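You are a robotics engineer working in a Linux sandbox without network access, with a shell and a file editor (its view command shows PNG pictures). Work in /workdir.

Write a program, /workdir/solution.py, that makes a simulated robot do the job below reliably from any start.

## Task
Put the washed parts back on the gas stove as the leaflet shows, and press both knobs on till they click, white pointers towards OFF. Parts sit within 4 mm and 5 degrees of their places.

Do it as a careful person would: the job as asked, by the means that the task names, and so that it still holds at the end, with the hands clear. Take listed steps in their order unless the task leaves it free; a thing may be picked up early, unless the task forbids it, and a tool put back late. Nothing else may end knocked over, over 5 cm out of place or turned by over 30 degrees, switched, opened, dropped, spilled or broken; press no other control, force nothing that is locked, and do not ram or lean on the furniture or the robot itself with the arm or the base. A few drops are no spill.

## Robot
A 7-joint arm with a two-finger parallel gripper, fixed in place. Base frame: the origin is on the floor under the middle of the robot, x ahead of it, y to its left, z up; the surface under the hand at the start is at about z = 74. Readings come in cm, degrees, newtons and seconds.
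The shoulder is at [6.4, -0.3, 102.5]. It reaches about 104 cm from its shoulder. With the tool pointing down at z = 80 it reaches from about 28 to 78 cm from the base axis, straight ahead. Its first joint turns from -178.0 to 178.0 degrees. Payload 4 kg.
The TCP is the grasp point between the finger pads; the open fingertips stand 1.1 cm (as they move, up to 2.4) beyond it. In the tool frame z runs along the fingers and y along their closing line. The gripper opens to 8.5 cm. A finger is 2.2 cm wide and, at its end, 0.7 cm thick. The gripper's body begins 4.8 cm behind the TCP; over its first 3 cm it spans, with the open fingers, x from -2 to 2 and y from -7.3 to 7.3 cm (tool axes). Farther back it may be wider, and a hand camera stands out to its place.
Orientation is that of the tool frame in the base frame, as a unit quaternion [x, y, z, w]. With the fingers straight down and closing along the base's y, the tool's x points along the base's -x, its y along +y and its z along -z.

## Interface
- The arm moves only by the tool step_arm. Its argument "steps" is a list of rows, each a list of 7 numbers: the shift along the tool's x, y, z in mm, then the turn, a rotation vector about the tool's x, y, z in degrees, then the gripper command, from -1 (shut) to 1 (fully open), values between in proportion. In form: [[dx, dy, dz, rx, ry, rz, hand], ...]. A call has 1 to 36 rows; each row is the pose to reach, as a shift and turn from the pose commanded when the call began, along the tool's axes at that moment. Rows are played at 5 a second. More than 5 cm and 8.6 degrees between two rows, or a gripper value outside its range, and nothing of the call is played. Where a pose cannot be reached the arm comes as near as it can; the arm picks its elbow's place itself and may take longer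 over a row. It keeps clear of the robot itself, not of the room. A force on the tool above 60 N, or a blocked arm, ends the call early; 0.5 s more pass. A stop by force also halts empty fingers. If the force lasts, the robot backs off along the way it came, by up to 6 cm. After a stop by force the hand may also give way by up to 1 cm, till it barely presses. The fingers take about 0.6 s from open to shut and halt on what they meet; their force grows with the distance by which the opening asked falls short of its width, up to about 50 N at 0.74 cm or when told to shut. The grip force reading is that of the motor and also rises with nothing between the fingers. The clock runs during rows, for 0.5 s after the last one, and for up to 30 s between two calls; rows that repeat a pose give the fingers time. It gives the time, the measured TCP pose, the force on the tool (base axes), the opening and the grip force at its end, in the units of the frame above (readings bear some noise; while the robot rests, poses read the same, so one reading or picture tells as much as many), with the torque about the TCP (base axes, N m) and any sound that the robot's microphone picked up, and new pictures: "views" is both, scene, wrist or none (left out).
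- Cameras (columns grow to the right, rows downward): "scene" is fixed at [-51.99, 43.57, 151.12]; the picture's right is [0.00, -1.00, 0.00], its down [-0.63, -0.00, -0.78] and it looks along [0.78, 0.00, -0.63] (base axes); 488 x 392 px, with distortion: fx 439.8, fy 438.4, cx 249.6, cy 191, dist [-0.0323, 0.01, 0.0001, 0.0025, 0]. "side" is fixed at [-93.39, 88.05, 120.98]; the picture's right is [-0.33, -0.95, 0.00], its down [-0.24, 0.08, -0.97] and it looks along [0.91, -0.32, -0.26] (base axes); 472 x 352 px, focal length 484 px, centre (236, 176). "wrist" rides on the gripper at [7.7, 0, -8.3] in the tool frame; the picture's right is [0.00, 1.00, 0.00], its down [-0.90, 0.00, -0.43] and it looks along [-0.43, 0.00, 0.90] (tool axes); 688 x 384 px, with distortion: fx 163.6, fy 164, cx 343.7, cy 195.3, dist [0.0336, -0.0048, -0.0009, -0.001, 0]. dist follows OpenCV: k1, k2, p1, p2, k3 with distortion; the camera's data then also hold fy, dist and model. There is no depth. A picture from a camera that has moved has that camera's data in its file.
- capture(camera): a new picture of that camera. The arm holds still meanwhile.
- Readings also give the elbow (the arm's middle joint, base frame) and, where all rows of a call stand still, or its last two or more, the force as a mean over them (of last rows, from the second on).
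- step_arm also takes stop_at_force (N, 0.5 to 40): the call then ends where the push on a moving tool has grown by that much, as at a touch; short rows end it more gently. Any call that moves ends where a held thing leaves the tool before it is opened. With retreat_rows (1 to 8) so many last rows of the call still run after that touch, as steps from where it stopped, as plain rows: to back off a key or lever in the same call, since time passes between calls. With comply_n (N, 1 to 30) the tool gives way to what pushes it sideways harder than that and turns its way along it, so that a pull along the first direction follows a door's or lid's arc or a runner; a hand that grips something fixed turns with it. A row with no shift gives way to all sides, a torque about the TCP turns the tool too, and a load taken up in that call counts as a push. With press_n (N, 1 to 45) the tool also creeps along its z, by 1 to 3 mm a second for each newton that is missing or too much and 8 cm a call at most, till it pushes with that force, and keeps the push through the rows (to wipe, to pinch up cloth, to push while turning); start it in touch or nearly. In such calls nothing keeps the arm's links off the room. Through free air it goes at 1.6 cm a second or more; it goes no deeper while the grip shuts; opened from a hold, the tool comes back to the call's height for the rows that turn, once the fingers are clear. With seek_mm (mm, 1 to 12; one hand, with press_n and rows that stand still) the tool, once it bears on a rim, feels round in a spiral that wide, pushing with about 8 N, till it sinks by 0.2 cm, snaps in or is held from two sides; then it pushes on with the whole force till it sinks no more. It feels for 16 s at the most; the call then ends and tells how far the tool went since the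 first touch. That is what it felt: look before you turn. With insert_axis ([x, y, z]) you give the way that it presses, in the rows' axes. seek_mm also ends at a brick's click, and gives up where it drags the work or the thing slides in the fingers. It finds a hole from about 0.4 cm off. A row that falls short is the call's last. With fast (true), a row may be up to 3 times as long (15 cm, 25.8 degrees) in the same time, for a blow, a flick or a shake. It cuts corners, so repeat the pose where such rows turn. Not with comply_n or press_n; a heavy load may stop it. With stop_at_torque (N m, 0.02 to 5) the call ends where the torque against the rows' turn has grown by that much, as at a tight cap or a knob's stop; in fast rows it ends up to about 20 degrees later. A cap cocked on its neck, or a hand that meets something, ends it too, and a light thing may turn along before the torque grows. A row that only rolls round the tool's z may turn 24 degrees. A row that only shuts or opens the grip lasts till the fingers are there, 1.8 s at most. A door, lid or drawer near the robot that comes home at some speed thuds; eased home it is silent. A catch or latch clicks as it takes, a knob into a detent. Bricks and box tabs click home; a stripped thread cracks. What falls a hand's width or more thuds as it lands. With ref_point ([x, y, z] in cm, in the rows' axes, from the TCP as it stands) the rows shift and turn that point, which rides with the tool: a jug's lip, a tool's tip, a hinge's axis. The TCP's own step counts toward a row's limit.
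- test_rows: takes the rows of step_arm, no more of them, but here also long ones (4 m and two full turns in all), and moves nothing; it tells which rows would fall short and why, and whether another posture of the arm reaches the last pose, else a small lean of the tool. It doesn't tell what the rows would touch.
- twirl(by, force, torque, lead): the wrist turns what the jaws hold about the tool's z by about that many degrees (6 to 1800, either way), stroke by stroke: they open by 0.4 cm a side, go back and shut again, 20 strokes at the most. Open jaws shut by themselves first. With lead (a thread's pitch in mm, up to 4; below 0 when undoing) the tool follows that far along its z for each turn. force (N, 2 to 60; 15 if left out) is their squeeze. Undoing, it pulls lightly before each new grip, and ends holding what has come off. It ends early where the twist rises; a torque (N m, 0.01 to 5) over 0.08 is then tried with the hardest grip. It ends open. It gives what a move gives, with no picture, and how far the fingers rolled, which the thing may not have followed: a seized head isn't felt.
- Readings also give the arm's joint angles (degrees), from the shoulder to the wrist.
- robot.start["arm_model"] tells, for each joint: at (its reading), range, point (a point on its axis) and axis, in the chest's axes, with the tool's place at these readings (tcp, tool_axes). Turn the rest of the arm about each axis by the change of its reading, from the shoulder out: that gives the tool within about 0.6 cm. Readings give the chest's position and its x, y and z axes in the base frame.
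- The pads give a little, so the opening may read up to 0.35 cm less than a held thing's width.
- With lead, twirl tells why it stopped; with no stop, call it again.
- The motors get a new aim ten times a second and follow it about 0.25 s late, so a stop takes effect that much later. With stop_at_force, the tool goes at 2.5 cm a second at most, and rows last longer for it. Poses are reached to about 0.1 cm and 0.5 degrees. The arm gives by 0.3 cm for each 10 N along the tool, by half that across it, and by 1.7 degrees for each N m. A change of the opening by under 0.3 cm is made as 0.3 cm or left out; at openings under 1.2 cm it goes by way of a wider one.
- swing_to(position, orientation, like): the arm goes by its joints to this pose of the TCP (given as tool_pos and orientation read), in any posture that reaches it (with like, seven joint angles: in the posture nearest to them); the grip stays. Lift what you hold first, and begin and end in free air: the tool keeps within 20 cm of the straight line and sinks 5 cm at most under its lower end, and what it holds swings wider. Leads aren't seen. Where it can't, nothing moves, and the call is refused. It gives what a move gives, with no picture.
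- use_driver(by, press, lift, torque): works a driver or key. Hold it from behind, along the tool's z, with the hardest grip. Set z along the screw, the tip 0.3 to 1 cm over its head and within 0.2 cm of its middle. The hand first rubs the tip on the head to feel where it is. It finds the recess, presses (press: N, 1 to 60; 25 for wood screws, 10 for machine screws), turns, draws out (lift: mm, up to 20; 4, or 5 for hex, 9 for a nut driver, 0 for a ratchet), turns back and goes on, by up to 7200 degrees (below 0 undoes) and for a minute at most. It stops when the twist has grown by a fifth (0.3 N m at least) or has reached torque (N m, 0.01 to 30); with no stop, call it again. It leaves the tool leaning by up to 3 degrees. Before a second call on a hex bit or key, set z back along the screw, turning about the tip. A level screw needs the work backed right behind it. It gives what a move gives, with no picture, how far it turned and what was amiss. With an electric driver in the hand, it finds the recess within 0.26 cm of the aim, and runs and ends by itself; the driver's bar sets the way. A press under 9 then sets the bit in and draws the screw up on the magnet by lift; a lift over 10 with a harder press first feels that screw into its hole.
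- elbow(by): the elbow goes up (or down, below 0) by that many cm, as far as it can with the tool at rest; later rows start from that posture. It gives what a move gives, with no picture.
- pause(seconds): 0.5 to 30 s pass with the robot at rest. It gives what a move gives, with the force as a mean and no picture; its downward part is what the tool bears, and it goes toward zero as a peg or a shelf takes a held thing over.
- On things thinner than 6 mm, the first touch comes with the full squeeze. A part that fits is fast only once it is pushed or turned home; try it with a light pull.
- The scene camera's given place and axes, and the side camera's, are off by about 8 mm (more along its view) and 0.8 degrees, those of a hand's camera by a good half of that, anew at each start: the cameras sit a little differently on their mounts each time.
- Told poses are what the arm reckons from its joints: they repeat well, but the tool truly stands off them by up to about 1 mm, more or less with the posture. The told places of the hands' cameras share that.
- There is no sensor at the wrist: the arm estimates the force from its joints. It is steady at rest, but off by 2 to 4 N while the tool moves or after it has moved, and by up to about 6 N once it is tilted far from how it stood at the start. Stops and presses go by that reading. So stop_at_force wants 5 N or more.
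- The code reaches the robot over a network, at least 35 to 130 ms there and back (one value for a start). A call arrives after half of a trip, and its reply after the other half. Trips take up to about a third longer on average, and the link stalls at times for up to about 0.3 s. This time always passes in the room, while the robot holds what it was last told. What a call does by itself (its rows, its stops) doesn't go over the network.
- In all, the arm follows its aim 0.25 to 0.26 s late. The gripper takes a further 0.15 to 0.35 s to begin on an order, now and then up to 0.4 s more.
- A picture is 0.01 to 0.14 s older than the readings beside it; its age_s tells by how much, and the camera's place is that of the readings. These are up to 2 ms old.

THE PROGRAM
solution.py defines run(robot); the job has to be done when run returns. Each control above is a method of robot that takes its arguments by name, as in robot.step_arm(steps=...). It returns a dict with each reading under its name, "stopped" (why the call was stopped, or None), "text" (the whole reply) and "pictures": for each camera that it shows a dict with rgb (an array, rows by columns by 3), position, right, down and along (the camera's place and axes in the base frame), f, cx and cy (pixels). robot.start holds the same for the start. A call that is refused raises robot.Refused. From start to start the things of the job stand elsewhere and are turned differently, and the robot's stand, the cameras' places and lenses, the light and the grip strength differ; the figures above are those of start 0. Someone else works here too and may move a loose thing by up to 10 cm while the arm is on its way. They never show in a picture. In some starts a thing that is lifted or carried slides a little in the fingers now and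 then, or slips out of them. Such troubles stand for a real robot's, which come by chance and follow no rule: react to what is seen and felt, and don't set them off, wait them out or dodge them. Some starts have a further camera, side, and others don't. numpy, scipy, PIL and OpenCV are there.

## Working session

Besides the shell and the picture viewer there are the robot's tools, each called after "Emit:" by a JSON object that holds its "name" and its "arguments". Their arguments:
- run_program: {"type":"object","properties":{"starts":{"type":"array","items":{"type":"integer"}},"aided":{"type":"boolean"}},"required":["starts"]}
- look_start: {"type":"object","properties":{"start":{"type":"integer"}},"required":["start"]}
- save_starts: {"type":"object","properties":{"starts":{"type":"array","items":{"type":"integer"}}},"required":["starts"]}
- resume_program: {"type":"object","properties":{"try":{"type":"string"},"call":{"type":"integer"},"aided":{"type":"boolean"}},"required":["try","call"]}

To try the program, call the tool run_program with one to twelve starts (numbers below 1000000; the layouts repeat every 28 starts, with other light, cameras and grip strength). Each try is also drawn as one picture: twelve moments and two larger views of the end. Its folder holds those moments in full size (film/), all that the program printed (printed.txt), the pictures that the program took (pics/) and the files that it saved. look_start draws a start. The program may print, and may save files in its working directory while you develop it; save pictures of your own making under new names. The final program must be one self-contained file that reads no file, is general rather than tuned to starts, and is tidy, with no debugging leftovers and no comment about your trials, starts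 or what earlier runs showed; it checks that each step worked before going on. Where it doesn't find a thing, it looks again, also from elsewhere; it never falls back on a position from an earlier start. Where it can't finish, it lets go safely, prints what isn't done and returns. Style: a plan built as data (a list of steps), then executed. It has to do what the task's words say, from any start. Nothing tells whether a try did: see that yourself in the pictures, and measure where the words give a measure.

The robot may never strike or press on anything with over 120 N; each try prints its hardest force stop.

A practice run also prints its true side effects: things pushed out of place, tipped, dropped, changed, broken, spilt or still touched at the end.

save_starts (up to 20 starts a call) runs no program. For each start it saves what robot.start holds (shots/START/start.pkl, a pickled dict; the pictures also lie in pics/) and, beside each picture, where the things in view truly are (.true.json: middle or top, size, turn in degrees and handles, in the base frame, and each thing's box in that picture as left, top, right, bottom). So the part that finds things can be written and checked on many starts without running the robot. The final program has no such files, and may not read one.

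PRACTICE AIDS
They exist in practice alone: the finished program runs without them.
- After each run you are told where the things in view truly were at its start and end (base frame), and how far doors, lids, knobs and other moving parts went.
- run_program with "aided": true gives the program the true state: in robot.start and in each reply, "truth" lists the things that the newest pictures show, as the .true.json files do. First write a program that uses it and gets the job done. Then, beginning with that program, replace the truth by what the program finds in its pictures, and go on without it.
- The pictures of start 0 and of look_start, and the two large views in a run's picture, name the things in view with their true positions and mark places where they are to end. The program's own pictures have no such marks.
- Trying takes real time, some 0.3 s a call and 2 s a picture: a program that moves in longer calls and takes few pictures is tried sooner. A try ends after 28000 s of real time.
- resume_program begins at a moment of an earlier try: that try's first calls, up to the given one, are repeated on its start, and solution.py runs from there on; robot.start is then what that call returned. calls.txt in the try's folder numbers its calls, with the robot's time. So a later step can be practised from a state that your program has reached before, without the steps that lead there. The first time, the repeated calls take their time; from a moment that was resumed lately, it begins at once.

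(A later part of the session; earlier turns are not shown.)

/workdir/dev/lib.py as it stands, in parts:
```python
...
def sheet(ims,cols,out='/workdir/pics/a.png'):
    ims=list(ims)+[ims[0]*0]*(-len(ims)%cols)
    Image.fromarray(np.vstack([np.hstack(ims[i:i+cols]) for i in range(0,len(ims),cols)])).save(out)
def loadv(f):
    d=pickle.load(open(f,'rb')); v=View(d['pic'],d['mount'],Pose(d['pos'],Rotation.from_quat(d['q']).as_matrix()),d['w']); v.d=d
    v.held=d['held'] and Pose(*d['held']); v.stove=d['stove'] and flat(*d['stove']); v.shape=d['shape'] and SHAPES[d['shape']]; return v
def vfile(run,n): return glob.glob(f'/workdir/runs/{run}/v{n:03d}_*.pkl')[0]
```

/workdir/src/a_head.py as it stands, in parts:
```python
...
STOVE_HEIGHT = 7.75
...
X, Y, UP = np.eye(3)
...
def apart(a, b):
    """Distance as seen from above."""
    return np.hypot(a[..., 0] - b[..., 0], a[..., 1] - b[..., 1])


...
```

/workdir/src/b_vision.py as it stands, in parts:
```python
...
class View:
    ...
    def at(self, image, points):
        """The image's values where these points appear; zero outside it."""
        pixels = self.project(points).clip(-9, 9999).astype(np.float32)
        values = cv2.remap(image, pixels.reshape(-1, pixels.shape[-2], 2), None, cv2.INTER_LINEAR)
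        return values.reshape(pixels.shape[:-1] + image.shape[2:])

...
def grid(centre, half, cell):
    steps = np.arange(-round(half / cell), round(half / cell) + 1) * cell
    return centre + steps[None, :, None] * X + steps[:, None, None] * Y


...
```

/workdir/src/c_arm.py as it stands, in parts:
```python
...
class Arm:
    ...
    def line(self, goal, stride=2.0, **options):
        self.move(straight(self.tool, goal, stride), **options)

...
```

View /workdir/pics/a.png

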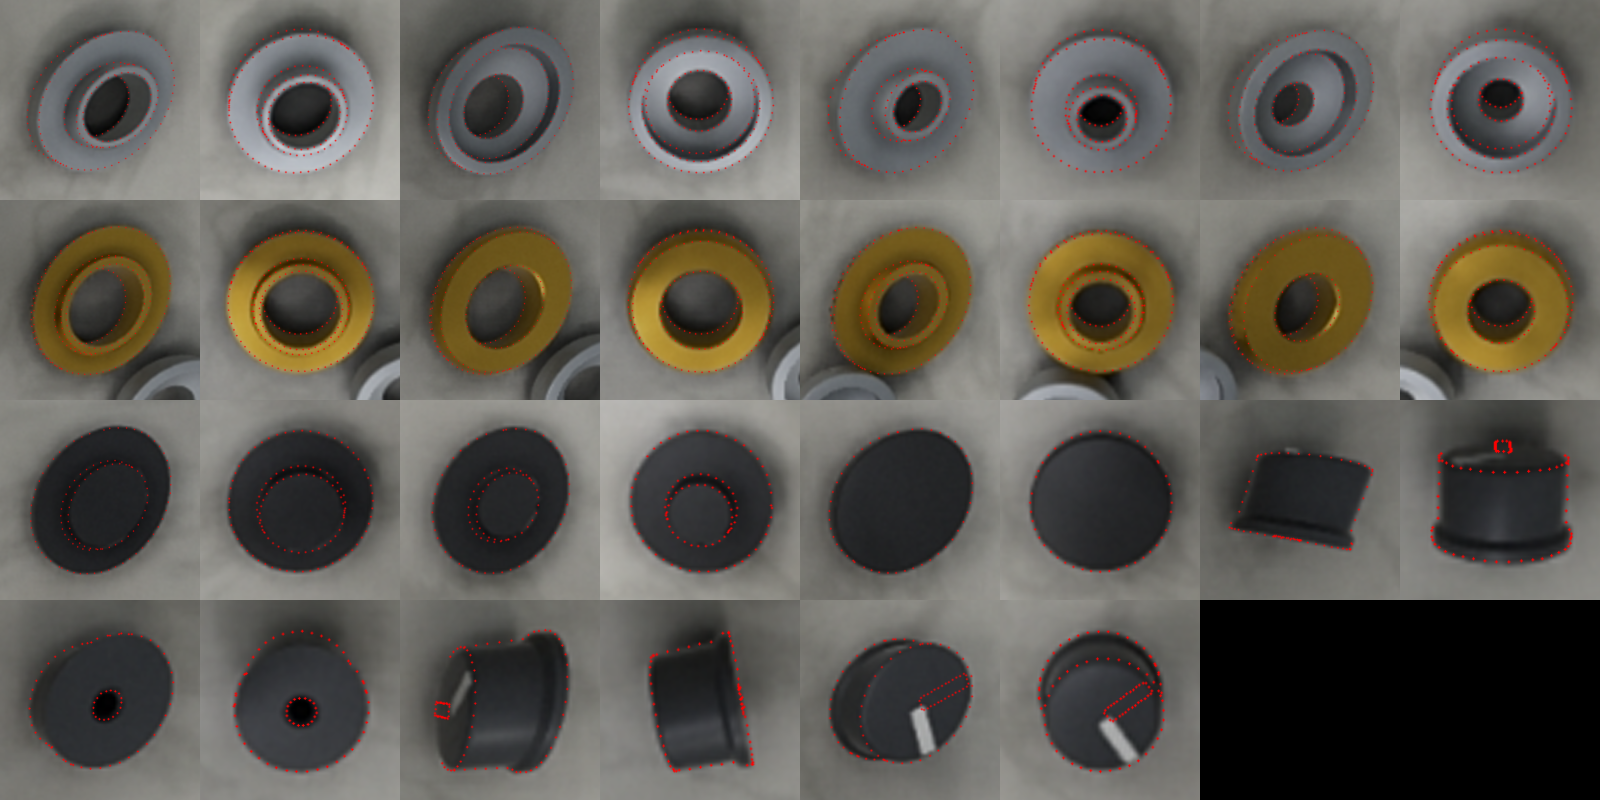

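```bash
cd /workdir; grep -h -A1 "take " runs/009_start[0-6]/log.txt | grep -v "^--" | paste - - | awk '{print $4,$5,$6, $(NF-5),$(NF-4),$(NF-3),$(NF-2)}' | sort | awk '{k=$1; a[k]=a[k]" "$(NF-2)} END{for(k in a) print k, a[k]}' | cut -c1-300; grep -h " put " runs/009_start[023]/log.txt | grep score | cut -c1-200 | head -40
cat > /tmp/t13.py <<'E'
exec(open('/workdir/dev/lib.py').read())
ims=[]
for r in ('009_start0','009_start3','009_start5','008_start4'):
    vs=[loadv(vfile(r,n)) for n in range(16,21)]; S=vs[0].stove
    P=S(grid(-STOVE_HEIGHT*UP,80,0.2))[::-1][200:640]
    best=np.full(P.shape[:2],1e9); out=np.zeros(P.shape,np.float32)
    for v in vs:
        d=apart(P,v.camera.p)+1e6*(v.at(v.free,P)<1); m=d<best; best[m]=d[m]; out[m]=v.at(v.rgb,P)[m]
    out=out.astype(np.uint8).copy()
    for k in range(0,440,50): cv2.line(out,(0,k),(800,k),(255,0,0) if k==200 else (0,90,255),1)
    ims.append(out)
sheet(ims,2)
E
python3 /tmp/t13.py
```

```text
cap  4.56 4.6 4.56 4.6 4.61 4.51 5.76 5.8 5.76 5.77 5.79 5.76
score  3.25 3.28 3.29 3.25 3.28 3.29 3.25 3.28 3.32 3.28 3.31 3.28
ring  5.45 5.6 5.57 6.75 6.76 6.8 5.47 5.6 6.72 6.72 6.77 5.43 6.77
support  0.4 0.39 0.4 0.4 0.4 0.4 0.4 0.4 0.41 0.39 0.4 0.41
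cup  longer 4.65 4.64 4.67 4.71 4.76 5.79 4.76 5.8 4.8 5.88 5.99 5.88 6.0
tray  0.52 0.6 0.55 0.52 0.53 0.44 0.41 0.48 0.6 0.61 0.6 0.55 0.39
  v25 put large tray score 0.49 moved [-0.01 -0.   -0.1 ] [0.23 0.09 1.54] | before err [-0.09  0.07 -0.02] tilt 0.0/0 yaw 0.0 | after err [-0.07  0.04  0.08] tilt 0.4/0 yaw 0.0
  v30 put small tray score 0.52 moved [ 0.05 -0.02 -0.12] [-0.86 -0.51 -0.79] | before err [-0.1  -0.02 -0.02] tilt 0.0/0 yaw 0.0 | after err [-0.11  0.07  0.09] tilt 1.1/0 yaw 0.0
  v35 put large cup score 0.50 moved [ 0.05 -0.02 -0.03] [ 0.53  0.81 -2.01] | before err [-0.09  0.07  0.08] tilt 0.0/0 yaw 0.0 | after err [-0.09  0.1   0.12] tilt 0.8/0 yaw 0.0
  v40 put small cup score 0.47 moved [0.   0.03 0.17] [-1.71 -0.71 -1.85] | before err [-0.1  -0.02  0.08] tilt 0.0/0 yaw 0.0 | after err [-0.09  0.   -0.09] tilt 1.9/0 yaw 0.0
  v45 put large ring score 0.55 moved [ 0.05 -0.02  0.03] [-0.06 -0.76  1.08] | before err [-0.09 -0.13  0.08] tilt 0.0/0 yaw 0.0 | after err [-0.08 -0.06  0.06] tilt 0.8/0 yaw 0.0
  v50 put small ring score 0.56 moved [0.01 0.03 0.07] [ 0.29 -1.47  0.59] | before err [-0.2  -0.02  0.08] tilt 0.0/0 yaw 0.0 | after err [-0.15 -0.03  0.01] tilt 1.5/0 yaw 0.0
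  v55 put large cap score 0.60 moved [ 0.12 -0.03 -0.06] [ 1.07  5.7  -0.64] | before err [-0.09 -0.03  0.16] tilt 0.0/0 yaw 0.0 | after err [-0.09  0.    0.23] tilt 5.8/0 yaw 0.0
  v60 put small cap score 0.54 moved [ 0.01 -0.03  0.1 ] [-1.12  3.59 -0.66] | before err [-0.1  -0.02  0.16] tilt 0.0/0 yaw 0.0 | after err [-0.14  0.01  0.06] tilt 3.8/0 yaw 0.0
  v65 put large support score 0.38 moved [ 0.14  0.01 -0.14] [-0.26  1.4   0.03] | before err [-0.09  0.07 -0.02] tilt 0.0/0 yaw -0.4 | after err [-0.07  0.09  0.14] tilt 1.4/0 yaw -0.5
  v70 put small support score 0.32 moved [-0.45  0.02  0.5 ] [ 0.08 -3.26  0.05] | before err [-0.1   0.08 -0.02] tilt 0.0/0 yaw 0.6 | after err [-0.12  0.02 -0.65] tilt 3.3/0 yaw 0.6
  v75 put knob score 0.50 moved [-0.08  0.03 -0.07] [-0.85 -3.11 -0.53] | before err [-0.15 -0.02 -0.12] tilt 0.0/0 yaw 89.6 | after err [-0.18 -0.04 -0.09] tilt 3.3/0 yaw 89.9
  v80 put knob score 0.53 moved [-0.2  -0.03  0.15] [ 1.09 -2.64 -1.58] | before err [-0.04  0.01 -0.02] tilt 0.0/0 yaw 87.6 | after err [-0.11 -0.12 -0.17] tilt 2.8/0 yaw 89.2
  v25 put large tray score 0.49 moved [ 0.09 -0.   -0.12] [ 0.02 -0.15 -0.37] | before err [-0.02 -0.02 -0.05] tilt 0.0/0 yaw 0.0 | after err [0.05 0.04 0.07] tilt 0.0/0 yaw 0.0
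  v30 put small tray score 0.53 moved [ 0.08 -0.1  -0.11] [-0.51 -0.21 -0.32] | before err [ 0.01 -0.15 -0.05] tilt 0.0/0 yaw 0.0 | after err [-0.03  0.    0.04] tilt 0.6/0 yaw 0.0
  v35 put large cup score 0.51 moved [ 0.17 -0.04  0.05] [-0.47  1.75 -1.6 ] | before err [-0.02 -0.12  0.05] tilt 0.0/0 yaw 0.0 | after err [-0.01  0.02  0.  ] tilt 1.8/0 yaw 0.0
  v40 put small cup score 0.47 moved [0.02 0.   0.26] [ 0.5   0.87 -0.15] | before err [-0.09 -0.05  0.05] tilt 0.0/0 yaw 0.0 | after err [-0.09 -0.07 -0.21] tilt 1.0/0 yaw 0.0
  v45 put large ring score 0.56 moved [0.02 0.01 0.12] [ 0.74 -0.25 -1.87] | before err [-0.02 -0.12  0.05] tilt 0.0/0 yaw 0.0 | after err [ 0.01 -0.1  -0.06] tilt 0.8/0 yaw 0.0
  v50 put small ring score 0.62 moved [-0.03 -0.08  0.07] [ 0.35 -0.21  0.85] | before err [ 0.01 -0.05  0.05] tilt 0.0/0 yaw 0.0 | after err [-0.05 -0.01 -0.02] tilt 0.4/0 yaw 0.0
  v55 put large cap score 0.40 moved [ 0.29  0.   -0.07] [ 2.5  -0.56 -1.36] | before err [-0.02 -0.12  0.13] tilt 0.0/0 yaw 0.0 | after err [0.16 0.11 0.2 ] tilt 2.5/0 yaw 0.0
  v60 put small cap score 0.47 moved [ 0.32 -0.03 -0.08] [ 3.13 -0.53 -0.75] | before err [-0.09 -0.15  0.13] tilt 0.0/0 yaw 0.0 | after err [0.19 0.01 0.22] tilt 3.1/0 yaw 0.0
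  v73 put large support score 0.36 moved [-0.32 -0.11  0.54] [ 0.4  -3.04  0.07] | before err [-0.02 -0.12 -0.05] tilt 0.0/0 yaw 0.3 | after err [-0.03 -0.01 -0.67] tilt 3.1/0 yaw 0.4
  v78 put small support score 0.36 moved [ 0.07 -0.07  0.16] [0.   0.2  0.01] | before err [ 0.01 -0.15 -0.05] tilt 0.0/0 yaw -0.7 | after err [-0.   -0.06 -0.2 ] tilt 0.2/0 yaw -0.7
  v83 put knob score 0.56 moved [-0.33 -0.04  0.2 ] [-0.54 -1.25  1.14] | before err [ 0.03 -0.03 -0.15] tilt 0.0/0 yaw 91.3 | after err [-0.29  0.06 -0.31] tilt 1.4/0 yaw 90.3
  v88 put knob score 0.45 moved [-0.13 -0.03  0.01] [-2.11 -1.07  0.87] | before err [-0.01 -0.04 -0.15] tilt 0.0/0 yaw 91.3 | after err [-0.07  0.07 -0.19] tilt 2.2/0 yaw 90.1
  v25 put large tray score 0.49 moved [ 0.06  0.   -0.03] [ 0.21 -0.08 -0.46] | before err [-0.14 -0.04 -0.07] tilt 0.0/0 yaw 0.0 | after err [-0.09 -0.01 -0.04] tilt 0.2/0 yaw 0.0
  v30 put small tray score 0.54 moved [ 0.02  0.01 -0.06] [-0.38 -0.44 -0.2 ] | before err [-0.02  0.02 -0.07] tilt 0.0/0 yaw 0.0 | after err [-0.01  0.05 -0.01] tilt 0.6/0 yaw 0.0
  v35 put large cup score 0.50 moved [ 0.08 -0.05  0.07] [-0.51  0.57 -1.61] | before err [-0.04 -0.14  0.03] tilt 0.0/0 yaw 0.0 | after err [-0.06 -0.05 -0.04] tilt 0.8/0 yaw 0.0
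  v40 put small cup score 0.48 moved [0.07 0.01 0.1 ] [-1.46  0.45  1.31] | before err [-0.12 -0.08  0.03] tilt 0.0/0 yaw 0.0 | after err [-0.08 -0.03 -0.07] tilt 1.5/0 yaw 0.0
  v45 put large ring score 0.59 moved [0.08 0.01 0.05] [ 0.51  0.01 -1.55] | before err [-0.14 -0.04  0.03] tilt 0.0/0 yaw 0.0 | after err [-0.08  0.   -0.02] tilt 0.5/0 yaw 0.0
  v50 put small ring score 0.61 moved [-0.04  0.04  0.06] [ 0.3   0.05 -0.22] | before err [-0.02  0.12  0.03] tilt 0.0/0 yaw 0.0 | after err [-0.02  0.06 -0.03] tilt 0.3/0 yaw 0.0
  v55 put large cap score 0.49 moved [ 0.25 -0.04 -0.1 ] [-4.31 -2.19  1.14] | before err [-0.04 -0.04  0.11] tilt 0.0/0 yaw 0.0 | after err [0.03 0.25 0.21] tilt 4.8/0 yaw 0.0
  v60 put small cap score 0.49 moved [ 0.29 -0.09 -0.06] [-1.48 -0.29 -1.2 ] | before err [-0.12 -0.08  0.11] tilt 0.0/0 yaw 0.0 | after err [0.09 0.16 0.18] tilt 1.5/0 yaw 0.0
  v65 put large support score 0.38 moved [ 0.13 -0.03 -0.17] [-0.12  0.47  0.36] | before err [-0.04 -0.04 -0.07] tilt 0.0/0 yaw 0.2 | after err [-0.02  0.03  0.12] tilt 0.5/0 yaw -0.1
  v70 put small support score 0.36 moved [ 0.22  0.06 -0.26] [-0.31  1.84 -0.11] | before err [-0.02  0.02 -0.07] tilt 0.0/0 yaw 0.2 | after err [0.01 0.01 0.25] tilt 1.9/0 yaw 0.2
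  v75 put knob score 0.53 moved [-0.24  0.    0.12] [ 0.66 -3.33 -0.62] | before err [-0.07  0.03 -0.07] tilt 0.0/0 yaw 87.2 | after err [-0.03 -0.14 -0.2 ] tilt 3.4/0 yaw 87.8
  v80 put knob score 0.50 moved [-0.2  -0.05  0.17] [ 0.39 -1.51  0.28] | before err [-0.01  0.02 -0.07] tilt 0.0/0 yaw 91.2 | after err [-0.13  0.07 -0.28] tilt 1.6/0 yaw 91.1
```

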